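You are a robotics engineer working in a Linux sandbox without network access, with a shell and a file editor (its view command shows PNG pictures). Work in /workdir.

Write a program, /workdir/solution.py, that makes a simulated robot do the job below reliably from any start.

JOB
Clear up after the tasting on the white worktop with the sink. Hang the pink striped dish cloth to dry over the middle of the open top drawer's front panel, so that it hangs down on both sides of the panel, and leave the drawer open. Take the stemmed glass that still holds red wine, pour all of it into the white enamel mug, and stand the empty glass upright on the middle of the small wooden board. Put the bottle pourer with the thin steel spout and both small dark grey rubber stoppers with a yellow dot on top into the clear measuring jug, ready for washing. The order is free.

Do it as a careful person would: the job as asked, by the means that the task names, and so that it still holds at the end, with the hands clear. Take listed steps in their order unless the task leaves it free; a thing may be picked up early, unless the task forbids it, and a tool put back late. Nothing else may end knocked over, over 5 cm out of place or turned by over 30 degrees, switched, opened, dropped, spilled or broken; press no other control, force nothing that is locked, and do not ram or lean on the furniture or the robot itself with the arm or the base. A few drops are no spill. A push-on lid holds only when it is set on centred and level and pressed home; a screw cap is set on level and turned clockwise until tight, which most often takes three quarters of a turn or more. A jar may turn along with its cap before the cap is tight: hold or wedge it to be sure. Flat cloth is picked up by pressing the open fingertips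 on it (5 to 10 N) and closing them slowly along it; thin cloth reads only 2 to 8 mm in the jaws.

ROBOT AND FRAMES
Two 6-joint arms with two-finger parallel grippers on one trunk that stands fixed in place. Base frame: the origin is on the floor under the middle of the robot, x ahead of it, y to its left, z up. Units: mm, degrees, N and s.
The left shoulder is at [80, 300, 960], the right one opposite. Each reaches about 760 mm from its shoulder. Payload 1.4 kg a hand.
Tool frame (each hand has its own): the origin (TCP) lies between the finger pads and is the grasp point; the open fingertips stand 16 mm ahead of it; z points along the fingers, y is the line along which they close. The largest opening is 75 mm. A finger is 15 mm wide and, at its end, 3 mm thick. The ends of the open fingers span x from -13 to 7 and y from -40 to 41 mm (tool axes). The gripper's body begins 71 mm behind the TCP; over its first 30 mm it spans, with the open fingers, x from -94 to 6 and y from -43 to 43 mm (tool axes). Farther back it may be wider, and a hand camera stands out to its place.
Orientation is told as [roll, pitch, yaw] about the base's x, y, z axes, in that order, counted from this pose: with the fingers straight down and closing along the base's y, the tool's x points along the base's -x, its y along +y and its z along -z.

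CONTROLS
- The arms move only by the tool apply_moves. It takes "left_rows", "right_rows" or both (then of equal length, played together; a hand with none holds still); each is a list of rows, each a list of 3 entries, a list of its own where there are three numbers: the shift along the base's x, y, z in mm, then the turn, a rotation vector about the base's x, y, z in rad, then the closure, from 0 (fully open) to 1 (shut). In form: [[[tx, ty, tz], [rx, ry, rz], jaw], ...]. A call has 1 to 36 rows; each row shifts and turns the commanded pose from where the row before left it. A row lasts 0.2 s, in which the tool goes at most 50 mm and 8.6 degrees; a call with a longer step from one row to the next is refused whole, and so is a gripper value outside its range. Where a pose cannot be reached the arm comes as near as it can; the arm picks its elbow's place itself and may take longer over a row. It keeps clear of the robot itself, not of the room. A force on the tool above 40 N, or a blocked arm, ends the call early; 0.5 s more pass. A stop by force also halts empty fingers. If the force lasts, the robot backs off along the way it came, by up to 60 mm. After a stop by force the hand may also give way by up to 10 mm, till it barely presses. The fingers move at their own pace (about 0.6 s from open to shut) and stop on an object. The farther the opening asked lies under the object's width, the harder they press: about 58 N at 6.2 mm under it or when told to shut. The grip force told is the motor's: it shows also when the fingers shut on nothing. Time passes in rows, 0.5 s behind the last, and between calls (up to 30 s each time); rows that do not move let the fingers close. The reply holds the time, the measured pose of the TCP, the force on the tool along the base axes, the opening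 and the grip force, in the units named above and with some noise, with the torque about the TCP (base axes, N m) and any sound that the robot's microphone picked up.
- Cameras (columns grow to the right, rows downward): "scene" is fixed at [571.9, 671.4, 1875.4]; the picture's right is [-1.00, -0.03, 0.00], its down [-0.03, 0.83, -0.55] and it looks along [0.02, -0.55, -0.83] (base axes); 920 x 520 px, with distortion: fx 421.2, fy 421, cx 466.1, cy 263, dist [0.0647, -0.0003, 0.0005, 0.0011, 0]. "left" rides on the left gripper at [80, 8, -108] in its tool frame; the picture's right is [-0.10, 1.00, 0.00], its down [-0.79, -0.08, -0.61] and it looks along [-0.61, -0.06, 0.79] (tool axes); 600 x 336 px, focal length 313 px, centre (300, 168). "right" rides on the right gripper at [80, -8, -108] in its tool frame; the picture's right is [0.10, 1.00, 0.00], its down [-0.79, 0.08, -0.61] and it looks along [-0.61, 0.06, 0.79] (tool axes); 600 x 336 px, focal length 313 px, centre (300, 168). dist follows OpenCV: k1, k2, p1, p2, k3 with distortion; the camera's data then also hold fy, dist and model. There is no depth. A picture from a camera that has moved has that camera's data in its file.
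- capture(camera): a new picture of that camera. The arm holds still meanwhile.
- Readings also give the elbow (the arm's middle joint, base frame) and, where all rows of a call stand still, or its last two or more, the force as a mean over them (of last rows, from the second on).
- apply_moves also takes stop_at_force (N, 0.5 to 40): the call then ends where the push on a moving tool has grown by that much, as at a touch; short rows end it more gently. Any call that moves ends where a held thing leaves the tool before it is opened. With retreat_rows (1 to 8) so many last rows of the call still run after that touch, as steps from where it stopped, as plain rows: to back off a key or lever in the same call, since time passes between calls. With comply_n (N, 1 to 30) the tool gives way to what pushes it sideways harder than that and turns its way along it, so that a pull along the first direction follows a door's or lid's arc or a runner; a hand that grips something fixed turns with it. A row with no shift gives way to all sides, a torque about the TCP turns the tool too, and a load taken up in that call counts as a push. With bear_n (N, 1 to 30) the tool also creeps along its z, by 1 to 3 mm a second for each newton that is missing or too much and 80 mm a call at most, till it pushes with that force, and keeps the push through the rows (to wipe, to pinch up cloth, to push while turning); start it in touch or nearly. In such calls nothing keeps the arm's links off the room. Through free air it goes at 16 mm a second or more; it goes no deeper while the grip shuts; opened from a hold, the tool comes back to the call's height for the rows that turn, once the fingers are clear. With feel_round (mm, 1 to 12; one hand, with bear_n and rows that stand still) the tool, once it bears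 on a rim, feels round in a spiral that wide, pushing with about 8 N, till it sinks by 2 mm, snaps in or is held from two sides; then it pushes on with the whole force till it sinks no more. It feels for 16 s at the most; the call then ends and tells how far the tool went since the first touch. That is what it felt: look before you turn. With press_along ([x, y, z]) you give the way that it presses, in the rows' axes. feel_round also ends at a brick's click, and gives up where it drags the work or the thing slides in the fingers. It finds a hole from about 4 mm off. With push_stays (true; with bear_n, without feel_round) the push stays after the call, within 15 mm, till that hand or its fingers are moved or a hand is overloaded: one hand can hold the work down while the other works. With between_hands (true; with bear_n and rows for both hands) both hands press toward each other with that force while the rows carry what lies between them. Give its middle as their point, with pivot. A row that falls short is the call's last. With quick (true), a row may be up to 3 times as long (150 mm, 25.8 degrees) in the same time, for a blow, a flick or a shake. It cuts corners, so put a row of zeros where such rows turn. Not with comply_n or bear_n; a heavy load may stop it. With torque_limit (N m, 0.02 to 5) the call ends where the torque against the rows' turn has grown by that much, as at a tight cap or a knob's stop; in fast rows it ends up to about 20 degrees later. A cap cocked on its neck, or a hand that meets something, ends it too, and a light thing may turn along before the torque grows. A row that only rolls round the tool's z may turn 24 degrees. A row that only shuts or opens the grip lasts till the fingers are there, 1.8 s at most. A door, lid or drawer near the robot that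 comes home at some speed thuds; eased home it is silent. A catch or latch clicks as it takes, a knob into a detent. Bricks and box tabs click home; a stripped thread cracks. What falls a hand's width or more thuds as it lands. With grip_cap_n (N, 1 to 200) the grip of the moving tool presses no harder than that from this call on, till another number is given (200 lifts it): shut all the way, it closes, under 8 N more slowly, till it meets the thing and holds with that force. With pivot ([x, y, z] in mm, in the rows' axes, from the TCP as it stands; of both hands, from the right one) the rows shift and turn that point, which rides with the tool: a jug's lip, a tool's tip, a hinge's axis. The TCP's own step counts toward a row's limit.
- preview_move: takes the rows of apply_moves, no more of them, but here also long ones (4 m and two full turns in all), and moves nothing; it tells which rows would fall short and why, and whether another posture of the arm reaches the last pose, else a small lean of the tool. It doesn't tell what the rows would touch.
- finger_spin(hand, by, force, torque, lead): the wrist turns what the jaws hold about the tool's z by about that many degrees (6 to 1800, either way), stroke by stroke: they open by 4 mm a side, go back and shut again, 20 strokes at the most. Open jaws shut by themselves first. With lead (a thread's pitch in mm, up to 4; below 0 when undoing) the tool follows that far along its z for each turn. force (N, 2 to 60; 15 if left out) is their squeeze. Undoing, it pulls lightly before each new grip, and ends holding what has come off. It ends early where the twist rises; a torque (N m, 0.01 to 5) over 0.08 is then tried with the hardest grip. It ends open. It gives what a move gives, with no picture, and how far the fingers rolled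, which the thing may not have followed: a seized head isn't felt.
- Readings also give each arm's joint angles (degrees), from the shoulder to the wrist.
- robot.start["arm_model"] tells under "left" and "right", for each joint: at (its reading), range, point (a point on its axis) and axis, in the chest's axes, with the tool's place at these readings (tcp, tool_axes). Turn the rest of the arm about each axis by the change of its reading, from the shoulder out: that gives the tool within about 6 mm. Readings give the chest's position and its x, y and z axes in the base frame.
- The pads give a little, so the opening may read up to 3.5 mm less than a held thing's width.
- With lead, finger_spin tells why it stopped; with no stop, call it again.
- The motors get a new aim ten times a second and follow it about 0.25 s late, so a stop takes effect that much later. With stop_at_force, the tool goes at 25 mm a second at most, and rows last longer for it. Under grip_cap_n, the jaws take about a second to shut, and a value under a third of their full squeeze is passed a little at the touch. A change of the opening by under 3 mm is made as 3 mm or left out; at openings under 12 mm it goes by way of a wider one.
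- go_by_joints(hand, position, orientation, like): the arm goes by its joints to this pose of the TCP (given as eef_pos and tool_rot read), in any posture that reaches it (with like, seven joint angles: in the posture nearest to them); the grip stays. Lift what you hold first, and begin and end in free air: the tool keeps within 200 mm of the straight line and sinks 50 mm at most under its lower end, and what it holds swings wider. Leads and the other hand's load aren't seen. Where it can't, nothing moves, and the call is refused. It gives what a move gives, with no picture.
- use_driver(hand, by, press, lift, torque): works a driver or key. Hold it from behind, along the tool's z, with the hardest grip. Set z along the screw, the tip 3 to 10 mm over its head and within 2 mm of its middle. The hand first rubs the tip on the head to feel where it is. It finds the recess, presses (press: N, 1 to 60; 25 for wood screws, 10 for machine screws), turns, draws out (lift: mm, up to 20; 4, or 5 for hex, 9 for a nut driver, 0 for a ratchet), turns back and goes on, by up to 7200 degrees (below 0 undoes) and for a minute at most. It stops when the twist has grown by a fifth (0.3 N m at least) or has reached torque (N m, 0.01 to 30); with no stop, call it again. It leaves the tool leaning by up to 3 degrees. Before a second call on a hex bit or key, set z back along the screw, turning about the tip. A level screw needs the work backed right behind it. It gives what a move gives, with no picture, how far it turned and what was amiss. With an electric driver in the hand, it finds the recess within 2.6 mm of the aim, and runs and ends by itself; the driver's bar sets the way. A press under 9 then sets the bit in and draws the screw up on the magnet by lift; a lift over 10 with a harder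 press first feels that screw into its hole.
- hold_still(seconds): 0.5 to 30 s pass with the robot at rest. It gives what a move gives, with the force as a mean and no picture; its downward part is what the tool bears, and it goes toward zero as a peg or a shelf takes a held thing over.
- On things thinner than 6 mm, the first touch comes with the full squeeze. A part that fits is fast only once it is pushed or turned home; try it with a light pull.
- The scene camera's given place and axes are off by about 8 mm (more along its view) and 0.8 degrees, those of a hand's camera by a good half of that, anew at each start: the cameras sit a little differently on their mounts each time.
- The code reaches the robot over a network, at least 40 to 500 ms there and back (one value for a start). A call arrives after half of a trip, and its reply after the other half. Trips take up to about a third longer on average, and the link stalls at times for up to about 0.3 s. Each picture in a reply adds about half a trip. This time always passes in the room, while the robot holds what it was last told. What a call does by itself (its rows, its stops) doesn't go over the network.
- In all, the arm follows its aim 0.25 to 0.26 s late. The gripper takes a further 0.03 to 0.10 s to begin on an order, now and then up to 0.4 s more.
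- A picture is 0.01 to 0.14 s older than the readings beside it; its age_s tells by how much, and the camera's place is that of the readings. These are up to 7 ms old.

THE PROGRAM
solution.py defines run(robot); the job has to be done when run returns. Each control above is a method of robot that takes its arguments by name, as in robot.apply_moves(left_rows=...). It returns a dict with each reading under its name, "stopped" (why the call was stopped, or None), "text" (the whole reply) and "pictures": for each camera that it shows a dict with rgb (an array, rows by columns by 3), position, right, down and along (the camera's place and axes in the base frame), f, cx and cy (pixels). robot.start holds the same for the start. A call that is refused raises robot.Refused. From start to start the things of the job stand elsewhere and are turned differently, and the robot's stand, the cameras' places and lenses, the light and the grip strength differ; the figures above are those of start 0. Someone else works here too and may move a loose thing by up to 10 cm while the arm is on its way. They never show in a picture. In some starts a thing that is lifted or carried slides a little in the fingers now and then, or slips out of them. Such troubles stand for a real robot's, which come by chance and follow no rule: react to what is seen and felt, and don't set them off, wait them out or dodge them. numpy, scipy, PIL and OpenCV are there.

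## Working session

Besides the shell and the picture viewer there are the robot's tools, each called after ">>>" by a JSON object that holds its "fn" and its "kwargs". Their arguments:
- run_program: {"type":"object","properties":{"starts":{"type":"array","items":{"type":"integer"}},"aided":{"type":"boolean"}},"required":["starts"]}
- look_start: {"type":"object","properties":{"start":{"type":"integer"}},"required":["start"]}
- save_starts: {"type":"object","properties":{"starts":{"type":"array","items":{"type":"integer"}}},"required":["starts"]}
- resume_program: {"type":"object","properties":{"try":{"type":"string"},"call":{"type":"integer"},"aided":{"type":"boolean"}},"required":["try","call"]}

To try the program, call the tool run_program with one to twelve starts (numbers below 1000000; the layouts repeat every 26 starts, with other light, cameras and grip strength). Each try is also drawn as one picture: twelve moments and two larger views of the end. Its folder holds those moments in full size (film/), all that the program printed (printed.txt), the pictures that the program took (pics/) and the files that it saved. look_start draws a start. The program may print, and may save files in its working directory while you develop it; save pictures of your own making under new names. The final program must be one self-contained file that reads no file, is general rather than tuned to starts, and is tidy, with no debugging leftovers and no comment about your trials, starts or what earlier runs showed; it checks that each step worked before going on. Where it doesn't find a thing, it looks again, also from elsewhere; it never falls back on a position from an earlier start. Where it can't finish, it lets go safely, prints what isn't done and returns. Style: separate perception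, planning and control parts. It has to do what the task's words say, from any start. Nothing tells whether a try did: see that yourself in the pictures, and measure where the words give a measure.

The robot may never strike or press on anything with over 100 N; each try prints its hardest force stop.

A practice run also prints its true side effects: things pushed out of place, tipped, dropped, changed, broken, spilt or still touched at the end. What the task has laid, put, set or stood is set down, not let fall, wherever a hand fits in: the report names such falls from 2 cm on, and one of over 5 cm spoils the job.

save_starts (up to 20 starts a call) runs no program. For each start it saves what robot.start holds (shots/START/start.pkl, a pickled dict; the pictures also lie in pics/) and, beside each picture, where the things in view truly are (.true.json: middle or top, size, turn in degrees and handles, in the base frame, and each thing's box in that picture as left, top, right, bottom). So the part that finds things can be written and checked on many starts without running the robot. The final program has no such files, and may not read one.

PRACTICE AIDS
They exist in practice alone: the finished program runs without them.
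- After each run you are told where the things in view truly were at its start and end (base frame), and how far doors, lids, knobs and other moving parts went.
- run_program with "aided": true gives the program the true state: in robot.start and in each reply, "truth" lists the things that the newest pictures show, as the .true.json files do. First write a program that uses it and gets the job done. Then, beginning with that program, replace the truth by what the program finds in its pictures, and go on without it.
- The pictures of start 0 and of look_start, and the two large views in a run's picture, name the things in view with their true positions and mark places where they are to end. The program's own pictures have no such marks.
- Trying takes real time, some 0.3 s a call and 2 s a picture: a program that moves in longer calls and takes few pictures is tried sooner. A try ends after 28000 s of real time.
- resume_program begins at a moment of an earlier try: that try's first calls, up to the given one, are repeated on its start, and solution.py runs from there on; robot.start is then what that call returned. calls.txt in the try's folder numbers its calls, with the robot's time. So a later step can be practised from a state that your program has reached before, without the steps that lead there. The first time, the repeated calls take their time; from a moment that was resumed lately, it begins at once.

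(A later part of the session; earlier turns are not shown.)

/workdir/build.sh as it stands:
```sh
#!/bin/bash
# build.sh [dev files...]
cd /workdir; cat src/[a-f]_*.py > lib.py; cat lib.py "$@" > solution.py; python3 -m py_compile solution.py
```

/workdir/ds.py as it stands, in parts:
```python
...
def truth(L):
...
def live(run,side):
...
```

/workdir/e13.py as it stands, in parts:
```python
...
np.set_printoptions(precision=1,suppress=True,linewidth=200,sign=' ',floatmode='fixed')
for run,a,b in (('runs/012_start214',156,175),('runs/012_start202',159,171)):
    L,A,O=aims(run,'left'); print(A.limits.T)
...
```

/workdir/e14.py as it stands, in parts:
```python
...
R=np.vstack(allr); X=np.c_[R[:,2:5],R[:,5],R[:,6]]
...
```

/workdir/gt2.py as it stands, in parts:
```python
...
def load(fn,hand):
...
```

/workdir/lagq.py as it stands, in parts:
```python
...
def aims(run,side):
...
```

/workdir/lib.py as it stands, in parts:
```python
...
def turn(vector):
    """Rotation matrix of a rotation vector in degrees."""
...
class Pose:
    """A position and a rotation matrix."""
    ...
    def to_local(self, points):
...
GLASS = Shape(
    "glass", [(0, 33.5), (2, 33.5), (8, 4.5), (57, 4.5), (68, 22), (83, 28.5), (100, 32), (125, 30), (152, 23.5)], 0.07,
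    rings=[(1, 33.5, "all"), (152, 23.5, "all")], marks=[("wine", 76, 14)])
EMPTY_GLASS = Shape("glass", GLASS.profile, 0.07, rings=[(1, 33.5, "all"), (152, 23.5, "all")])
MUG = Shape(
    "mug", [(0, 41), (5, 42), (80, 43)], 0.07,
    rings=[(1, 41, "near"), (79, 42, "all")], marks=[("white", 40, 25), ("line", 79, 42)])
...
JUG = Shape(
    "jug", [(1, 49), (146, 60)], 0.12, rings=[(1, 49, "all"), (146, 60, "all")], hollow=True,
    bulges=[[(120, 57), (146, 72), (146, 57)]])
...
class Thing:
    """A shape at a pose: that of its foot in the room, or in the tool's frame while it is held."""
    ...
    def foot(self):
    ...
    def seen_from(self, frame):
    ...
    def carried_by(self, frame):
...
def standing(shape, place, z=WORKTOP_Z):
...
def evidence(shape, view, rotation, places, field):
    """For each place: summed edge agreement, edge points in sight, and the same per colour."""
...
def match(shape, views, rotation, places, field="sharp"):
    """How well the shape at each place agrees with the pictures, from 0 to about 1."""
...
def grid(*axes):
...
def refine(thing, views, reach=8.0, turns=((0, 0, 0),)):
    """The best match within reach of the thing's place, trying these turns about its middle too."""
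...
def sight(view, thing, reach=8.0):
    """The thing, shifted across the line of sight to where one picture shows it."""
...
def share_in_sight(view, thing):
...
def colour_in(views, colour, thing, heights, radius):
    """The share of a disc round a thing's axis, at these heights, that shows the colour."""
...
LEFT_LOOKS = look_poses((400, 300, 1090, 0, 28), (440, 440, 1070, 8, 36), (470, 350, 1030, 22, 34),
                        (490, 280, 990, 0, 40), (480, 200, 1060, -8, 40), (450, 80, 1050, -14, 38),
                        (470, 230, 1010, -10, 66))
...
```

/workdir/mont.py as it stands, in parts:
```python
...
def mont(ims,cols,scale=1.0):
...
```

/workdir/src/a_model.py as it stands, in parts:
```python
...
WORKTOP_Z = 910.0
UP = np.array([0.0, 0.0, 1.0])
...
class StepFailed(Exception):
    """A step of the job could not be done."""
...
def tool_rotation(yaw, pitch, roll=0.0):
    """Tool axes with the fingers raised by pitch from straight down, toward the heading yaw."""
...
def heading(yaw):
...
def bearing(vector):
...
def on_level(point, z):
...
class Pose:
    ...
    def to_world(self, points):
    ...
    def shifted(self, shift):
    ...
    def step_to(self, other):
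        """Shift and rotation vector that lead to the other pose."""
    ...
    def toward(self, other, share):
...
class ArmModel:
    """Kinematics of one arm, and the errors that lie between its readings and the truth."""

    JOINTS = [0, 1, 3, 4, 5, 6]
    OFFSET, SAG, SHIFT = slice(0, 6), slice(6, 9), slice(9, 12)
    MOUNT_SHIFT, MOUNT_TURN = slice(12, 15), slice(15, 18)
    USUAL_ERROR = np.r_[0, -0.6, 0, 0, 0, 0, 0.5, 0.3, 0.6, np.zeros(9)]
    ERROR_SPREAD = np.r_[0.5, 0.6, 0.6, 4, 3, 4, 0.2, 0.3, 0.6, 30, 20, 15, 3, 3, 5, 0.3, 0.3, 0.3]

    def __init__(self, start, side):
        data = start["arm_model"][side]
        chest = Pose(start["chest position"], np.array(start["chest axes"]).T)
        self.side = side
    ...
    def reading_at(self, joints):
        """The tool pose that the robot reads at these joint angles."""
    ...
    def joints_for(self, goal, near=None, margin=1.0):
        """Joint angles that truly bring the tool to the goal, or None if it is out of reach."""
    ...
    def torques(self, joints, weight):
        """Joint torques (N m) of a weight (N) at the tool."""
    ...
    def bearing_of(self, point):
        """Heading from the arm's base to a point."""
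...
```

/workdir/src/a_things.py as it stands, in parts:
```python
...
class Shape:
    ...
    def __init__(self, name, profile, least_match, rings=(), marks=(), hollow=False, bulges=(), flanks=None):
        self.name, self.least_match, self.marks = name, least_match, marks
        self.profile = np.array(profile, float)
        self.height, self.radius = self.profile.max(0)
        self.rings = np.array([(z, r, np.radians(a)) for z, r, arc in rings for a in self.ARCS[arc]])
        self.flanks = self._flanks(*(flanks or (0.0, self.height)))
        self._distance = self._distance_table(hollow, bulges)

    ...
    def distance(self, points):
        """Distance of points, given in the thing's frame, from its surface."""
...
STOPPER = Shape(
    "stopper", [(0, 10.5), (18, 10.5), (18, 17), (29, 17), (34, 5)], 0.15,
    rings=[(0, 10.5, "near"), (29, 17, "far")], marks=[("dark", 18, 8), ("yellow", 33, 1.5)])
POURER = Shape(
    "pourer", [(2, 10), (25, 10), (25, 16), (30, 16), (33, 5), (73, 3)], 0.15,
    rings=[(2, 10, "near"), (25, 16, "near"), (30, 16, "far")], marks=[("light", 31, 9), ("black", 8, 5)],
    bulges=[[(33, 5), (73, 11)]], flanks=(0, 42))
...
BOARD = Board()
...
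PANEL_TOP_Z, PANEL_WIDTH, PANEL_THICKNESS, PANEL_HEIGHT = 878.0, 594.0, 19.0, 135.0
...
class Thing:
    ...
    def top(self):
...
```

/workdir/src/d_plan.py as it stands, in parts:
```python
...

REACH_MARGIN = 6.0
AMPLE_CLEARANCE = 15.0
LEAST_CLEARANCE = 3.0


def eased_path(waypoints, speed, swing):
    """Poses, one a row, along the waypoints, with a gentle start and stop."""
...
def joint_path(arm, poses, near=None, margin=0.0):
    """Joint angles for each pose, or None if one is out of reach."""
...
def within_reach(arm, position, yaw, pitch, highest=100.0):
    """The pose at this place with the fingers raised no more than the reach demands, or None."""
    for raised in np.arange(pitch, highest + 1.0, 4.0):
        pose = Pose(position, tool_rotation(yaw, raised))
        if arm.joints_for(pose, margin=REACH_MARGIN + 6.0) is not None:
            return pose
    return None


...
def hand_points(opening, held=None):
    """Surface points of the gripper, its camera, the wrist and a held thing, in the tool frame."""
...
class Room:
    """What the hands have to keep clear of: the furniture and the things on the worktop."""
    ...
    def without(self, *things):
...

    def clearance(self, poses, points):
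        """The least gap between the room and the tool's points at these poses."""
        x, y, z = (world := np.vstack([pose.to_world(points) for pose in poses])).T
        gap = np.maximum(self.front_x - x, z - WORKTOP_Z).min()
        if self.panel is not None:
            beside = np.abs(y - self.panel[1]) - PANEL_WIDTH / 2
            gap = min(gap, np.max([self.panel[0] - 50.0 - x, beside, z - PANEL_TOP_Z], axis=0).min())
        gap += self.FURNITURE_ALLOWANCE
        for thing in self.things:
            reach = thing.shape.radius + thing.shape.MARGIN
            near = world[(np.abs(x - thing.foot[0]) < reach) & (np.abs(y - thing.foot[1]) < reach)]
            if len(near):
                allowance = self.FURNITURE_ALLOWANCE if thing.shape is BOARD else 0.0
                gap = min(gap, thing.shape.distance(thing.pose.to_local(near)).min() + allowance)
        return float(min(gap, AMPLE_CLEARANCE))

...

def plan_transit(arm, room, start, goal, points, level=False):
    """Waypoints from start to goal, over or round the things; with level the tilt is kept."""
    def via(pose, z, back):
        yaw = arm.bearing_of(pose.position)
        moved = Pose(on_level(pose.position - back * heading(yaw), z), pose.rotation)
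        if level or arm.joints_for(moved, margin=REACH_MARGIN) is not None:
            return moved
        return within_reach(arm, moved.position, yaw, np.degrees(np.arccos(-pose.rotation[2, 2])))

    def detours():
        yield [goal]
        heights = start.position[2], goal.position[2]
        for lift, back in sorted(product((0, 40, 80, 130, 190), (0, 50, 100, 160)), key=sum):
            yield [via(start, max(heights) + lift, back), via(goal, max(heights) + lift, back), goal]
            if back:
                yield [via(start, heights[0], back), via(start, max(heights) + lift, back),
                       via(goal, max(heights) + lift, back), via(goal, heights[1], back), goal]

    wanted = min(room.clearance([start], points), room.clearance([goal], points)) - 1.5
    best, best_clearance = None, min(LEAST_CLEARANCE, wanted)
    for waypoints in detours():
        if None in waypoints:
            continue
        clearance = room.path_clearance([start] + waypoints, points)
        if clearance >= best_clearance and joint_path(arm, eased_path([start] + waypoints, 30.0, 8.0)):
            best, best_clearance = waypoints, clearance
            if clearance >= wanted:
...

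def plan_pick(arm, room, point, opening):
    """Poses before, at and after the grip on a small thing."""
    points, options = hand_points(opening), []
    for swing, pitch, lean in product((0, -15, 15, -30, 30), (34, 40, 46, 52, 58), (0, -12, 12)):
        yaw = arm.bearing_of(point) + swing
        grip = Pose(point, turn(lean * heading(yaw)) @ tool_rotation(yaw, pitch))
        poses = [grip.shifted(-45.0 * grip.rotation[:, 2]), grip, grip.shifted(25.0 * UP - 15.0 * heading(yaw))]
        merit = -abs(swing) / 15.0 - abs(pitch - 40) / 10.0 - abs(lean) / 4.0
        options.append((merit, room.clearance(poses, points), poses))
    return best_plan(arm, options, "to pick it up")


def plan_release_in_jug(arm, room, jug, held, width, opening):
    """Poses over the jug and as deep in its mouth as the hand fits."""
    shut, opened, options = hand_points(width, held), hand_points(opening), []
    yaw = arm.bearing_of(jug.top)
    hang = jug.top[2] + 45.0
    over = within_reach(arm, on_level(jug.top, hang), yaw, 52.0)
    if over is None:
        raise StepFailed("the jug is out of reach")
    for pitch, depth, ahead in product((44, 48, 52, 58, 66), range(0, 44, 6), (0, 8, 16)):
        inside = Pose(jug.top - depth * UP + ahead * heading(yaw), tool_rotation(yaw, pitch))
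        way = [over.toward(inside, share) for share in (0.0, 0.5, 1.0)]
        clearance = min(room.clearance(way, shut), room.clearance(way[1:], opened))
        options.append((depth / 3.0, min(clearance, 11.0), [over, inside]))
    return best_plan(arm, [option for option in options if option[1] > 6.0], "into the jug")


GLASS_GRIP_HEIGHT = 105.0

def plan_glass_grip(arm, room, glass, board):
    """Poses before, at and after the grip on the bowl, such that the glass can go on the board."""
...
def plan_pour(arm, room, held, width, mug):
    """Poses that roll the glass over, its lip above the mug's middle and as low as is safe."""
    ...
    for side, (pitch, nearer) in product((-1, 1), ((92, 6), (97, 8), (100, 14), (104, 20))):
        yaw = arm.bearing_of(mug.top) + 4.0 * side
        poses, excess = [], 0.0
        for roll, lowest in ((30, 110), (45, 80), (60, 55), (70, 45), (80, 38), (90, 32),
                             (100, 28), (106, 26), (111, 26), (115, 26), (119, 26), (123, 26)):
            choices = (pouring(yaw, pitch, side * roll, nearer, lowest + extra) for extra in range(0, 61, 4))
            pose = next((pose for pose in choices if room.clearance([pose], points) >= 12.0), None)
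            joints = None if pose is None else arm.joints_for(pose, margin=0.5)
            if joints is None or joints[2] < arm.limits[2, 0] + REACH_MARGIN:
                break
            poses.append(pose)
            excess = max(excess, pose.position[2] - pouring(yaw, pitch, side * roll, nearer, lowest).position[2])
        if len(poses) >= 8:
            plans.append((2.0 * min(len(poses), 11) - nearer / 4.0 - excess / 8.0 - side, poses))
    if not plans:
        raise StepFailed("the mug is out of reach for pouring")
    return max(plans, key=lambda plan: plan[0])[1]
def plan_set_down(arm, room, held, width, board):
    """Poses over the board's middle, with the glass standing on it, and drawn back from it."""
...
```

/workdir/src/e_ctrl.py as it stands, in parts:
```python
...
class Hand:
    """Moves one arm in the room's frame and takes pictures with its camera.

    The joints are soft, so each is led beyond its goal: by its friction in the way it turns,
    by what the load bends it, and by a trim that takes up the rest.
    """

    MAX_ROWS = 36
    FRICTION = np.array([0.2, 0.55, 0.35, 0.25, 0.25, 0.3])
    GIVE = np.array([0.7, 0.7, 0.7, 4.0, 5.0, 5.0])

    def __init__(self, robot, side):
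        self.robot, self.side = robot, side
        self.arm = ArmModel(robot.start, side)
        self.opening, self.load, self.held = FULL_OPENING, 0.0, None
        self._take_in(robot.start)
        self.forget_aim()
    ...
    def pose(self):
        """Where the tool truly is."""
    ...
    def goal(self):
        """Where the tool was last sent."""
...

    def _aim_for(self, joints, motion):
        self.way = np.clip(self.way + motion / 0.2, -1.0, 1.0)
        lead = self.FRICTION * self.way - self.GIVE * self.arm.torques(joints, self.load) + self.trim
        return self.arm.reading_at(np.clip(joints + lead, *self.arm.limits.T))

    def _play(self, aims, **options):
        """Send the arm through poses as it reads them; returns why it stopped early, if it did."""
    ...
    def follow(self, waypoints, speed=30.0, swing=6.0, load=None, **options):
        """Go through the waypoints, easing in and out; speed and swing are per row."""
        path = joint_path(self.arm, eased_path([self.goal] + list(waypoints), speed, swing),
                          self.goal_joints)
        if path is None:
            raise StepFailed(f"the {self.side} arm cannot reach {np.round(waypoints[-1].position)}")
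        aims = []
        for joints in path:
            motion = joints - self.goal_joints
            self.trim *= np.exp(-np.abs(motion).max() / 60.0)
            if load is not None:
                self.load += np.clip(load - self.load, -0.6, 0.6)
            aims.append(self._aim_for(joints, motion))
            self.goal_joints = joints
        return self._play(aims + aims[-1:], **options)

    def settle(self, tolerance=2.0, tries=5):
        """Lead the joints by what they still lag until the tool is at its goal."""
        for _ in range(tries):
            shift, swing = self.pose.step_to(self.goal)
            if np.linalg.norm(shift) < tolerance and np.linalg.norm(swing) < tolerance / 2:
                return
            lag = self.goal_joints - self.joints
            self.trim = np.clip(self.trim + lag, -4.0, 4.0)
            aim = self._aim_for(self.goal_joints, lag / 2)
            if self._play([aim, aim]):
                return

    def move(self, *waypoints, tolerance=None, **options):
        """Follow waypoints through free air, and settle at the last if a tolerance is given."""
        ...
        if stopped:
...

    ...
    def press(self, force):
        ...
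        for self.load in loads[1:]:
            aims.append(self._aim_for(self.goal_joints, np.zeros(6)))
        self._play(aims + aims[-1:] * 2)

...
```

```bash
cd /workdir && cat >> e14.py <<'E'
r=R[:,5]-1
for name,X in (('r-dep',np.c_[R[:,2:5],R[:,2]*r,R[:,3]*r,R[:,5],r*r]),('r-dep2',np.c_[R[:,2:5],R[:,2]*r,R[:,5]**2])):
    c=np.linalg.lstsq(X,R[:,1],rcond=None)[0]; res=R[:,1]-X@c; print(name,c,res.std(),np.percentile(abs(res),[50,90,99]))
print(np.percentile(R[:,5],[0,10,50,90,100]))
for k in np.argsort(-abs(res))[:12]: print(R[k],res[k].round(1))
E
python3 e14.py | tail -15
```

```text
r-dep [ 0.68  0.41  0.32  0.85  0.34 -2.05  0.01] 2.515418208607628 [  1.15   3.58  10.11]
r-dep2 [ 0.68  0.40  0.29  0.66 -1.92] 2.4940874622205236 [  1.09   3.38  10.52]
[ 0.68  0.81  1.08  1.20  1.31]
[162.00 -10.00  10.07  -6.33   2.42   1.19  -4.76  21.88] -13.7
[197.00 -14.13  -6.69   5.71   1.44   0.81  -2.48  77.62] -11.8
[196.00   2.22 -10.00   6.70  -2.93   1.19   5.87  26.93] 11.2
[172.00 -12.75  -6.70   5.74   1.46   0.81  -2.49  78.29] -10.5
[149.00 -11.25  -6.69   5.77   1.50   0.81  -2.76  78.38] -9.0
[144.00  -4.82  10.05  -6.41   2.52   1.19  -4.87  23.38] -8.4
[183.00 -15.76 -10.31   6.55   2.22   1.22   3.82  38.90] -7.6
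[166.00  10.50   9.97  -6.74   2.95   1.18  -0.96  28.71] 7.0
[190.00  -2.57  10.08  -6.27   2.38   1.20  -3.15  20.10] -6.2
[166.00  -2.36 -10.39   6.62   2.40   1.23   3.55  32.21] 5.9
[163.00  -7.40   3.25  -6.96   3.00   1.18   0.10  37.50] -5.5
[160.00  -3.65   9.89  -6.80  -3.00   1.17   1.29  31.16] -5.3
```

```bash
cd /workdir && cat > e15.py <<'E'
from ds import *
ims=[]
for run in ('runs/012_start202','runs/012_start219'):
    L,A,V=live(run,'left'); _,B,W=live(run,'right')
    held=[v for v in V if 56<v.width<68]; after=[v for v in V if v.call>held[-1].call][0]
    Wg=[w for w in W if w.call>held[0].call]
    for v in (held[0],held[-1],after,Wg[1],Wg[-2],Wg[-1]):
        im=np.ascontiguousarray(v.rgb[::-1,::-1,::-1]); cv2.putText(im,f'{run[-3:]} {v.call}',(3,12),0,0.5,(0,255,0),1); ims.append(im)
cv2.imwrite('v/a.png',mont(ims,3,0.75))
E
python3 e15.py
```

```text
(no output)
```

View /workdir/v/a.png

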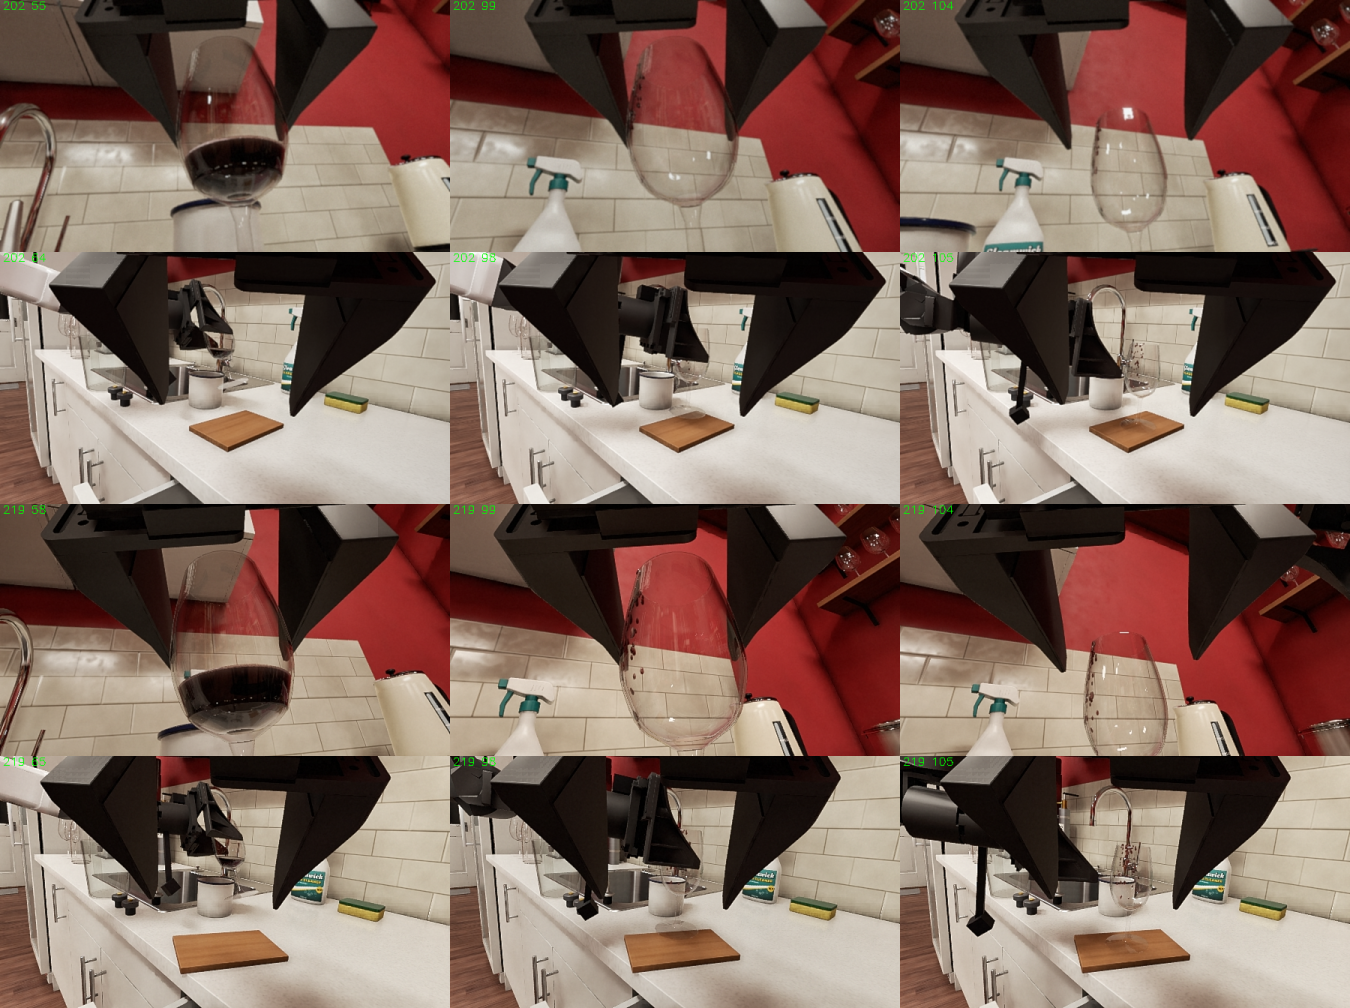

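```bash
cd /workdir && cat > e16.py <<'E'
from ds import *
import re
def found(run):
    line=open(run+'/printed.txt').readline(); T={}
    for n,v in re.findall(r'([a-z]+)\[([^\]]*)\]',line): T.setdefault(n,[]).append(np.array(v.split(),float))
    return T
for run in sorted(glob.glob('runs/012_*')):
    L,A,V=live(run,'left'); _,B,W=live(run,'right'); T=found(run)
    held=[v for v in V if 56<v.width<68]; after=[v for v in V if v.call>held[-1].call][0]
    g=standing(GLASS,T['glass'][0]); g=sight(held[0],g); H=g.seen_from(held[0].tool); s=run[-3:]
    for v in held:
        t=H.carried_by(v.tool); t.shape=EMPTY_GLASS; z=sight(v,t)
        s+=' | %.2f %s blk %.2f'%(z.match,z.foot-t.foot,colour_in([v],'black',t,[70,74,78],10))
    e=standing(EMPTY_GLASS,T['board'][0],920); z=sight(after,e,12); s+=' | after %.2f %s'%(z.match,z.foot-e.foot)
    e2=standing(EMPTY_GLASS,T['board'][0]+[0,45,0],920); s+=' false %.2f'%sight(after,e2,12).match
    print(s); s='    mug'
    m=standing(MUG,T['mug'][0])
    for w in [w for w in W if w.call>held[0].call][:3]:
        r=refine(m,[w]); P=m.foot+grid(np.arange(-100,101,4.),np.arange(-100,101,4.),[0.]); P=P[np.linalg.norm(P-m.foot,axis=1)>30]
        sc=match(MUG,[w],np.eye(3),P); ev=evidence(MUG,w,np.eye(3),r.foot[None],'sharp')[:,:,0]
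        s+=' | %.2f %s false %.2f ev %s'%(r.match,(r.foot-m.foot)[:2],sc.max(),(100*ev[:,0]/ev[:,1]).round())
    print(s); s='    jug'
    j=Thing(JUG,Pose(T['jug'][0],turn([0,-1.5,0])))
    for v in V:
        if v.width<35:
            r=refine(j,[v]); P=j.foot+grid(np.arange(-60,101,4.),np.arange(-100,101,4.),[0.]); P=P[np.linalg.norm(P-j.foot,axis=1)>25]
            s+=' | %.2f %s false %.2f sh %.2f'%(r.match,(r.foot-j.foot)[:2],match(JUG,[v],j.pose.rotation,P).max(),share_in_sight(v,j))
    print(s)
E
python3 e16.py
```

```text
202 | 0.21 [ 0.1 -0.5 -0.6] blk 0.67 | 0.17 [-0.1 -0.6 -0.1] blk 0.68 | 0.21 [-0.  -0.5 -0.6] blk 0.00 | after 0.23 [ 0.4 -1.6 -4.3] false 0.05
    mug | 0.14 [2.7 4.7] false 0.07 ev [ 32. 100.  17.] | 0.09 [4. 6.] false 0.06 ev [ 30. 100.   0.] | 0.10 [6.  3.3] false 0.04 ev [ 23. 100.  16.]
    jug | 0.26 [0.7 1.3] false 0.15 sh 0.77 | 0.19 [-8.  -8.7] false 0.15 sh 0.77 | 0.05 [8.  6.7] false 0.10 sh 0.74
203 | 0.18 [-0.   0.5  0.6] blk 0.76 | 0.17 [0.2 0.5 0.1] blk 0.78 | 0.16 [ 0.2 -0.  -0.5] blk 0.00 | after 0.24 [ 0.3  0.  -1.7] false 0.05
    mug | 0.16 [5.3 6. ] false 0.06 ev [ 35. 100.  17.] | 0.15 [6.  6.7] false 0.06 ev [ 35. 100.  17.] | 0.13 [3.3 3.3] false 0.05 ev [22. 83. 33.]
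    jug | 0.24 [2.7 2.7] false 0.15 sh 0.81 | 0.19 [-2.  2.] false 0.13 sh 0.80 | 0.22 [2.7 2.7] false 0.13 sh 0.76
204 | 0.22 [0. 0. 0.] blk 0.71 | 0.20 [0.1 0.6 0.1] blk 0.70 | 0.18 [0. 0. 0.] blk 0.00 | after 0.26 [ 0.6  0.1 -2.5] false 0.06
    mug | 0.15 [4.7 8. ] false 0.10 ev [ 35. 100.  17.] | 0.10 [4.  7.3] false 0.06 ev [ 33. 100.   0.] | 0.12 [2. 2.] false 0.04 ev [ 21. 100.  33.]
    jug | 0.22 [0.7 2.7] false 0.15 sh 0.81 | 0.22 [2.  2.7] false 0.13 sh 0.80 | 0.24 [2.  2.7] false 0.13 sh 0.74
205 | 0.18 [ 0.7 -1.1 -2.2] blk 0.80 | 0.17 [ 0.7 -1.1 -2.2] blk 0.81 | 0.13 [ 2.7 -0.5 -6.3] blk 0.00 | after 0.23 [-0.7 -2.3 -1.9] false 0.06
    mug | 0.15 [4.  7.3] false 0.08 ev [ 33. 100.  17.] | 0.14 [2.  4.7] false 0.06 ev [ 33. 100.  17.] | 0.13 [2.7 6. ] false 0.05 ev [ 30. 100.  16.]
    jug
214 | 0.20 [0.2 0.5 0.1] blk 0.60 | 0.19 [-0.1  1.1  1.2] blk 0.61 | 0.16 [ 0.7  0.4 -1. ] blk 0.00 | after 0.26 [-0.  -0.7 -1.8] false 0.05
    mug | 0.17 [6. 8.] false 0.11 ev [ 38. 100.  17.] | 0.14 [6.7 8. ] false 0.09 ev [ 33. 100.  17.] | 0.13 [-3.3  0.7] false 0.06 ev [22. 83. 33.]
    jug | 0.27 [2.7 1.3] false 0.16 sh 0.78 | 0.26 [2.  1.3] false 0.17 sh 0.77 | 0.25 [2.7 0.7] false 0.16 sh 0.75
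219 | 0.22 [0.2 0.5 0.1] blk 0.86 | 0.21 [0.2 0.5 0.1] blk 0.86 | 0.13 [-0.4 -1.5 -1.9] blk 0.00 | after 0.23 [1.3 2.2 0.3] false 0.05
    mug | 0.15 [5.3 4. ] false 0.07 ev [ 34. 100.  17.] | 0.13 [6.  4.7] false 0.05 ev [ 29. 100.  17.] | 0.12 [9.3 3.3] false 0.06 ev [ 26. 100.  17.]
    jug | 0.25 [-1.3 -0.7] false 0.17 sh 0.82 | 0.24 [-1.3  0. ] false 0.13 sh 0.82 | 0.24 [-1.3 -0.7] false 0.14 sh 0.77
```

```bash
cd /workdir && cat > e17.py <<'E'
from ds import *
for run in sorted(glob.glob('runs/012_*')):
    L,A,V=live(run,'left'); s=run[-3:]
    for v in V:
        if 56<v.width<68:
            t=[t for t in v.truth if 'glass' in t['name']]
            if t: s+=' | %d w%.1f %s'%(v.call,v.width,v.tool.to_local(t[0]['centre']))
    print(s)
    print('   jug',[(v.call,t['centre'][:2]) for v in V[-8:] for t in v.truth if 'jug' in t['name']])
print(t if t else None); print([t for t in V[8].truth if 'glass' in t['name']])
E
python3 e17.py
```

```text
202 | 55 w61.8 [25.8  0.1  0.3] | 59 w61.8 [27.5 -0.9  0.8] | 99 w61.8 [26.9  0.1 -3.3]
   jug [(140, [626.0, 475.0]), (150, [618.0, 464.0]), (153, [618.0, 464.0]), (158, [618.0, 464.0]), (173, [371.0, 187.0]), (175, [371.0, 187.0]), (185, [371.0, 187.0]), (198, [371.0, 187.0])]
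203 | 55 w62.1 [28.  -1.3  1.6] | 59 w62.1 [30.9 -1.4  2.3] | 89 w62.0 [31.3 -2.8  2.8]
   jug [(129, [626.0, 425.0]), (137, [626.0, 425.0]), (140, [626.0, 425.0]), (146, [626.0, 425.0]), (155, [626.0, 425.0]), (163, [626.0, 425.0]), (168, [626.0, 425.0]), (185, [626.0, 425.0])]
204 | 55 w61.9 [26.8 -1.2  1.6] | 59 w61.9 [29.8 -3.8  2.1] | 91 w61.6 [30.  -2.1  2.7]
   jug [(121, [626.0, 475.0]), (129, [626.0, 475.0]), (131, [626.0, 475.0]), (137, [626.0, 475.0]), (152, [625.0, 475.0]), (154, [625.0, 475.0]), (159, [625.0, 475.0]), (171, [625.0, 475.0])]
205 | 55 w61.8 [27.1  1.2  1.6] | 59 w61.8 [29.7  1.1  2.4] | 86 w58.4 [35.1 -0.9  0.6]
   jug [(94, [626.0, 475.0]), (96, [626.0, 475.0]), (98, [626.0, 475.0]), (100, [626.0, 475.0]), (102, [626.0, 475.0]), (104, [626.0, 475.0]), (106, [626.0, 475.0]), (108, [626.0, 475.0])]
214 | 59 w62.4 [26.9 -2.1  1.8] | 63 w62.4 [28.7 -4.1  1.7] | 96 w62.4 [29.2 -2.6  2.1]
   jug [(124, [626.0, 425.0]), (133, [626.0, 425.0]), (135, [626.0, 425.0]), (141, [626.0, 425.0]), (154, [626.0, 425.0]), (158, [626.0, 425.0]), (168, [626.0, 425.0]), (178, [626.0, 425.0])]
219 | 58 w62.4 [27.2 -1.9  2. ] | 62 w62.4 [29.5 -1.7  2. ] | 99 w60.6 [32.7 -1.6 -0.1]
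   jug [(136, [626.0, 425.0]), (149, [626.0, 425.0]), (153, [626.0, 425.0]), (160, [626.0, 425.0]), (172, [626.0, 425.0]), (175, [626.0, 425.0]), (180, [626.0, 425.0]), (192, [626.0, 425.0])]
[{'name': 'used tasting glass', 'centre': [658.0, -10.0, 1020.0], 'size': [68.0, 66.0, 152.0], 'yaw': -18.0, 'tilt': 2, 'foot_top_z': [942.0, 1097.0]}]
[{'name': 'used tasting glass', 'centre': [650.0, 150.0, 986.0], 'size': [68.0, 66.0, 152.0], 'yaw': 0.0, 'tilt': 0, 'foot_top_z': [910.0, 1062.0]}]
```

```bash
cd /workdir && cat > wid.py <<'E'
import pickle,sys,glob
for run in sys.argv[1:]:
    L=pickle.load(open(run+'/log.pkl','rb')); print(run[-9:],end=': ')
    for side in('right','left'):
        last=None
        for i,(n,k,r) in enumerate(L):
            if side+'_width' in r and r[side+'_finger_force']>5:
                w=r[side+'_width']
                if last is None or abs(w-last)>0.45: print(f"{'| ' if last is None else ''}#{i}:{w}({r[side+'_finger_force']:.0f}N,r{r[side+'_joint angles'][6]:.0f})",end=' '); last=w
            elif side+'_width' in r: last=None
    print()
E
python3 wid.py runs/011_* runs/012_*
```

```text
_start200: | #39:2.1(49N,r9) | #54:60.9(19N,r-2) | #112:24.6(13N,r11) #113:23.4(18N,r12) | #140:24.3(16N,r20) #141:23.6(17N,r21) | #161:30.9(19N,r-2) 
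_start201: | #40:2.1(59N,r9) | #55:61.4(16N,r-0) #96:59.8(16N,r60) | #142:23.7(16N,r12) | #164:24.2(16N,r21) #165:23.7(17N,r23) | #185:30.8(17N,r-0) 
_start202: | #39:2.2(56N,r11) | #54:61.8(16N,r-4) | #137:24.3(16N,r10) #138:23.7(16N,r10) | #155:25.9(11N,r18) #156:24.0(17N,r19) | #182:31.0(16N,r-4) 
_start203: | #39:2.2(50N,r6) | #54:62.1(20N,r0) | #126:24.0(16N,r14) | #143:24.5(16N,r22) #144:23.8(18N,r23) | #165:30.5(19N,r0) 
_start204: | #39:1.9(60N,r13) | #54:61.9(17N,r-3) | #118:25.5(12N,r9) #119:23.6(17N,r10) | #134:23.9(17N,r19) | #156:30.8(18N,r-3) 
_start205: | #39:2.2(50N,r12) | #54:61.8(20N,r3) #60:59.5(19N,r-27) #81:58.4(20N,r-27) 
_start214: | #43:2.1(59N,r6) | #58:62.4(18N,r-2) | #121:25.5(13N,r10) #122:23.9(16N,r11) | #138:26.3(14N,r-11) #139:25.1(16N,r-11) | #165:30.8(17N,r-2) 
_start219: | #39:1.9(57N,r4) | #57:62.4(17N,r-1) #63:60.8(16N,r29) | #133:25.9(14N,r12) #134:24.0(17N,r12) | #157:25.1(16N,r-9) | #177:31.0(16N,r-1) 
```

```bash
cd /workdir && python3 - <<'E'
def sub(p, pairs):
    s=open(p).read()
    for a,b in pairs:
        assert a in s,(p,a[:60]); s=s.replace(a,b)
    open(p,'w').write(s)
def between(p,a,b,new):
    s=open(p).read(); i=s.index(a); j=s.index(b,i) if b else len(s); open(p,'w').write(s[:i]+new+s[j:])

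# ---------------- control
sub('src/e_ctrl.py',[
("FRICTION = np.array([0.2, 0.55, 0.35, 0.25, 0.25, 0.3])","SAG_LOAD = 0.3\n    FRICTION = np.array([0.2, 0.7, 0.4, 0.35, 0.25, 0.3])"),
('''    def _aim_for(self, joints, motion):
        self.way = np.clip(self.way + motion / 0.2, -1.0, 1.0)
        lead = self.FRICTION * self.way - self.GIVE * self.arm.torques(joints, self.load) + self.trim
        return self.arm.reading_at(np.clip(joints + lead, *self.arm.limits.T))
''','''    def _aim(self):
        """The pose to ask for, as the robot reads it, so that the joints come to their goal."""
        bend = self.GIVE * self.arm.torques(self.goal_joints, self.load + self.SAG_LOAD)
        joints = self.goal_joints + self.FRICTION * self.way - bend + self.trim
        return self.arm.reading_at(np.clip(joints, *self.arm.limits.T))
'''),
('''            aims.append(self._aim_for(joints, motion))
            self.goal_joints = joints
''','''            self.way, self.goal_joints = np.clip(self.way + motion / 0.2, -1.0, 1.0), joints
            aims.append(self._aim())
'''),
("aims.append(self._aim_for(self.goal_joints, np.zeros(6)))","aims.append(self._aim())"),
])
between('src/e_ctrl.py','    def settle(','    def move(','''    def settle(self, tolerance, tries=6):
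        """Lead the joints, gently, by what they still lag until the tool is at its goal."""
        for _ in range(tries):
            shift, swing = self.pose.step_to(self.goal)
            if np.linalg.norm(shift) < tolerance and np.linalg.norm(swing) < tolerance / 2:
                return
            lag = self.goal_joints - self.joints
            way = np.clip(self.way + 2.0 * lag / self.FRICTION, -1.0, 1.0)
            beyond_friction = lag - self.FRICTION * (way - self.way) / 2.0
            self.way, self.trim = way, np.clip(self.trim + 0.8 * beyond_friction, -4.0, 4.0)
            aim = self._aim()
            if self._play([self.aim.toward(aim, share) for share in (0.25, 0.55, 0.8, 1.0, 1.0)]):
                return

''')

# ---------------- planning
sub('src/d_plan.py',[
('''REACH_MARGIN = 6.0
AMPLE_CLEARANCE = 15.0
''','''REACH_MARGIN = 6.0
EASY_ELBOW = 32.0
TRANSIT_CLEARANCE = 30.0
AMPLE_CLEARANCE = 15.0
'''),
('''        if arm.joints_for(pose, margin=REACH_MARGIN + 6.0) is not None:
            return pose
    return None
''','''        joints = arm.joints_for(pose, margin=REACH_MARGIN)
        if joints is not None and (joints[arm.ELBOW] >= EASY_ELBOW or raised + 4.0 > highest):
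            return pose
    return None
'''),
("joints[2] < arm.limits[2, 0] + REACH_MARGIN","joints[arm.ELBOW] < arm.limits[arm.ELBOW, 0] + REACH_MARGIN"),
("GLASS_GRIP_HEIGHT = 105.0","GLASS_GRIP_HEIGHT = 98.0"),
])
sub('src/a_model.py',[("    JOINTS = [0, 1, 3, 4, 5, 6]\n","    JOINTS, ELBOW = [0, 1, 3, 4, 5, 6], 2\n")])
between('src/d_plan.py','    def clearance(','def plan_transit','''    def gaps(self, poses, points):
        """For each pose, the least gap between the room and the tool's points."""
        world = np.array([pose.to_world(points) for pose in poses])
        x, y, z = np.moveaxis(world, -1, 0)
        gaps = np.maximum(self.front_x - x, z - WORKTOP_Z)
        if self.panel is not None:
            beside = np.abs(y - self.panel[1]) - PANEL_WIDTH / 2
            gaps = np.minimum(gaps, np.max([self.panel[0] - 50.0 - x, beside, z - PANEL_TOP_Z], axis=0))
        gaps += self.FURNITURE_ALLOWANCE
        for thing in self.things:
            near = np.linalg.norm(world - thing.middle, axis=-1) < thing.shape.extent + thing.shape.MARGIN
            allowance = self.FURNITURE_ALLOWANCE if thing.shape is BOARD else 0.0
            gaps[near] = np.minimum(gaps[near], thing.shape.distance(thing.pose.to_local(world[near])) + allowance)
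        return np.minimum(gaps.min(1), TRANSIT_CLEARANCE)

    def clearance(self, poses, points):
        return float(min(self.gaps(poses, points).min(), AMPLE_CLEARANCE))


def best_plan(arm, options, what):
    """Of (merit, clearance, poses), the poses that are best in merit, clearance and ease of reach."""
    best, best_score = None, -np.inf
    for merit, clearance, poses in sorted(options, key=lambda option: -option[0] - option[1]):
        if merit + clearance <= best_score:
            break
        path = joint_path(arm, poses, margin=REACH_MARGIN) if clearance >= LEAST_CLEARANCE else None
        if path:
            strain = max(0.0, EASY_ELBOW - min(joints[arm.ELBOW] for joints in path)) / 3.0
            if merit + clearance - strain > best_score:
                best, best_score = poses, merit + clearance - strain
    if best is None:
        raise StepFailed(f"no free way within reach {what}")
    return best


''')
between('src/d_plan.py','    wanted = min(room.clearance([start]','def plan_pick','''    end_gaps = room.gaps([start, goal], points) - 1.5
    best, least_lack = None, np.inf
    for waypoints in detours():
        if None in waypoints:
            continue
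        poses = eased_path([start] + waypoints, 12.0, 5.0)
        away = np.array([[np.linalg.norm(pose.position - end.position) for end in (start, goal)] for pose in poses])
        gaps = room.gaps(poses, points)
        lack = (np.minimum((end_gaps + 0.2 * away).min(1), TRANSIT_CLEARANCE) - gaps).max()
        if (lack < least_lack and gaps.min() >= min(LEAST_CLEARANCE, *end_gaps)
                and joint_path(arm, eased_path([start] + waypoints, 30.0, 8.0))):
            best, least_lack = waypoints, lack
            if lack <= 0.0:
                break
    if best is None:
        raise StepFailed(f"no free way for the {arm.side} hand to {np.round(goal.position)}")
    return best


''')
between('src/d_plan.py','def plan_release_in_jug','GLASS_GRIP_HEIGHT =','''def plan_release_in_jug(arm, room, jug, held, width, opening):
    """Poses over the jug and as deep in its mouth as the hand safely fits."""
    shut, opened, options = hand_points(width, held), hand_points(opening), []
    yaw = arm.bearing_of(jug.top)
    for pitch, depth, ahead in product((44, 48, 52, 56, 60, 66, 74), range(-12, 31, 6), (-6, 0, 6, 12)):
        inside = Pose(jug.top - depth * UP + ahead * heading(yaw), tool_rotation(yaw, pitch))
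        over = within_reach(arm, on_level(inside.position, jug.top[2] + 55.0), yaw, pitch)
        if over is not None:
            way = [over, over.toward(inside, 0.5), inside, inside.shifted(-5.0 * UP)]
            clearance = min(room.clearance(way, shut), room.clearance(way, opened))
            options.append((depth / 4.0, clearance, [over, inside]))
    return best_plan(arm, [option for option in options if option[1] > 8.0], "into the jug")


''')
sub('src/a_things.py',[("        self.height, self.radius = self.profile.max(0)\n","        self.height, self.radius = self.profile.max(0)\n        self.extent = np.hypot(self.height / 2, self.radius)\n")])
E
./build.sh; cat > e18.py <<'E'
from ds import *
for run in sorted(glob.glob('runs/012_*'))[:5]:
    L,A,V=live(run,'left'); T=truth(L) if '204' not in run else None
    if T is None: continue
    dy=T['glass'][1]-200
    things=[Thing(JUG,Pose([629,460+dy,910],turn([0,-1.5,0]))),standing(MUG,T['mug']),standing(BOARD,T['board']),standing(GLASS,T['glass']),standing(POURER,T['pourer'])]+[standing(STOPPER,s) for s in T['stoppers']]
    R=Room(576,np.array([472,-209+dy,878.]),things)
    def info(p): return '%s p%.0f y%.0f e%.0f'%(p.position.round(),np.degrees(np.arccos(-p.rotation[2,2])),bearing(p.rotation[:,2]),A.joints_for(p)[2])
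    t=time.time(); b,g,l=plan_glass_grip(A,R,things[3],things[2]); H=things[3].seen_from(g); R=R.without(things[3]); print(run[-3:],'glass',info(g),R.clearance([b,g],hand_points(75)))
    P=plan_pour(A,R,H,62,things[1]); print('  pour',len(P),info(P[0]),info(P[5]),info(P[-1]),[round(A.joints_for(p)[2]) for p in P])
    print('  transit',[info(p) for p in plan_transit(A,R,l,P[0],hand_points(62,H),True)])
    o,d,bk=plan_set_down(A,R,H,62,things[2]); print('  down',info(d),R.clearance([o,d,bk],hand_points(75)))
    print('  transit',[info(p) for p in plan_transit(A,R,P[0],o,hand_points(62,H),True)],'%.1fs'%(time.time()-t))
    for part,z in((things[5],25),(things[6],25),(things[4],29)):
        R=R.without(part); t=time.time()
        b,g,l=plan_pick(A,R,part.pose.to_world(z*UP),52); H=part.seen_from(g)
        o,i=plan_release_in_jug(A,R,things[0],H,24 if z==25 else 31,41)
        print('  pick',info(g),R.clearance([b,g],hand_points(52)),'rel',info(o),info(i),R.gaps([i],hand_points(41)),'%.1fs'%(time.time()-t))
    print('  exit',[info(p) for p in plan_transit(A,R,o,LEFT_LOOKS[1],hand_points(75))])
E
python3 e18.py
```

```text
202 glass [ 652.  200. 1008.] p83 y-10 e99 15.0
  pour 11 [ 763.  135. 1065.] p88 y-13 e42 [ 759.  130. 1058.] p92 y-13 e56 [ 761.  148. 1095.] p92 y-13 e54 [42, 50, 53, 54, 55, 56, 55, 55, 54, 54, 54]
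  transit ['[ 603.  208. 1065.] p83 y-10 e106', '[ 715.  147. 1065.] p88 y-13 e71', '[ 763.  135. 1065.] p88 y-13 e42']
  down [ 730.   37. 1018.] p83 y-21 e45 15.0
  transit ['[ 727.   38. 1043.] p83 y-21 e41'] 4.4s
  pick [610. 280. 935.] p40 y13 e64 9.0 rel [ 637.  463. 1111.] p60 y15 e32 [ 637.  463. 1050.] p52 y15 e34 [18.6] 12.5s
  pick [610. 340. 935.] p58 y34 e87 15.0 rel [ 637.  463. 1111.] p60 y15 e32 [ 637.  463. 1050.] p52 y15 e34 [18.6] 9.9s
  pick [687. 310. 939.] p46 y1 e31 15.0 rel [ 637.  463. 1111.] p60 y15 e32 [ 637.  463. 1050.] p52 y15 e34 [18.6] 9.1s
  exit ['[ 637.  463. 1111.] p60 y15 e32', '[ 440.  440. 1111.] p36 y8 e61', '[ 440.  440. 1070.] p36 y8 e76']
203 glass [ 652.  149. 1008.] p83 y-15 e102 15.0
  pour 10 [ 759.   86. 1065.] p88 y-17 e51 [ 754.   80. 1058.] p92 y-17 e63 [ 757.   95. 1092.] p92 y-17 e61 [51, 58, 60, 62, 62, 63, 62, 62, 62, 61]
  transit ['[ 604.  162. 1065.] p83 y-15 e109', '[ 712.  101. 1065.] p88 y-17 e76', '[ 759.   86. 1065.] p88 y-17 e51']
  down [ 665.  -26. 1018.] p83 y-29 e74 15.0
  transit ['[ 662.  -25. 1043.] p83 y-29 e71'] 3.2s
  pick [610. 230. 935.] p46 y7 e82 9.0 rel [ 631.  411. 1111.] p56 y11 e45 [ 631.  411. 1044.] p44 y11 e35 [16.6] 7.7s
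  pick [610. 290. 935.] p58 y29 e94 14.764822959899902 rel [ 631.  411. 1111.] p56 y11 e45 [ 631.  411. 1044.] p44 y11 e35 [16.6] 6.4s
  pick [687. 260. 939.] p46 y-4 e50 15.0 rel [ 631.  411. 1111.] p56 y11 e45 [ 631.  411. 1044.] p44 y11 e35 [16.6] 5.6s
  exit ['[ 631.  411. 1111.] p56 y11 e45', '[ 440.  440. 1111.] p36 y8 e67', '[ 440.  440. 1070.] p36 y8 e81']
205 glass [ 652.  200. 1008.] p83 y-10 e109 15.0
  pour 11 [ 781.  244. 1081.] p88 y-5 e61 [ 778.  251. 1058.] p92 y-5 e74 [ 774.  233. 1095.] p92 y-5 e72 [61, 65, 71, 73, 73, 74, 73, 73, 73, 72, 72]
  transit ['[ 652.  200. 1121.] p83 y-10 e91', '[ 781.  244. 1121.] p88 y-5 e51', '[ 781.  244. 1081.] p88 y-5 e61']
  down [ 638.   52. 1018.] p83 y-24 e99 15.0
  transit ['[ 781.  244. 1161.] p88 y-5 e35', '[ 635.   53. 1161.] p83 y-24 e73', '[ 635.   53. 1043.] p83 y-24 e97'] 3.3s
  pick [610. 280. 935.] p40 y13 e78 9.0 rel [ 631.  462. 1111.] p56 y16 e44 [ 631.  462. 1044.] p44 y16 e34 [16.6] 6.8s
  pick [610. 340. 935.] p58 y34 e98 15.0 rel [ 631.  462. 1111.] p56 y16 e44 [ 631.  462. 1044.] p44 y16 e34 [16.6] 6.7s
  pick [687. 310. 939.] p40 y1 e40 15.0 rel [ 631.  462. 1111.] p56 y16 e44 [ 631.  462. 1044.] p44 y16 e34 [16.6] 6.4s
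  exit ['[ 631.  462. 1111.] p56 y16 e44', '[ 440.  440. 1111.] p36 y8 e68', '[ 440.  440. 1070.] p36 y8 e83']
214 glass [ 652.  149. 1008.] p83 y-15 e103 15.0Traceback (most recent call last):
  File "/workdir/e18.py", line 10, in <module>
    P=plan_pour(A,R,H,62,things[1]); print('  pour',len(P),info(P[0]),info(P[5]),info(P[-1]),[round(A.joints_for(p)[2]) for p in P])
                                                                                 ~~~~^^^^^^^
  File "/workdir/e18.py", line 8, in info
    def info(p): return '%s p%.0f y%.0f e%.0f'%(p.position.round(),np.degrees(np.arccos(-p.rotation[2,2])),bearing(p.rotation[:,2]),A.joints_for(p)[2])
                                                                                                                                    ~~~~~~~~~~~~~~~^^^
TypeError: 'NoneType' object is not subscriptable
```

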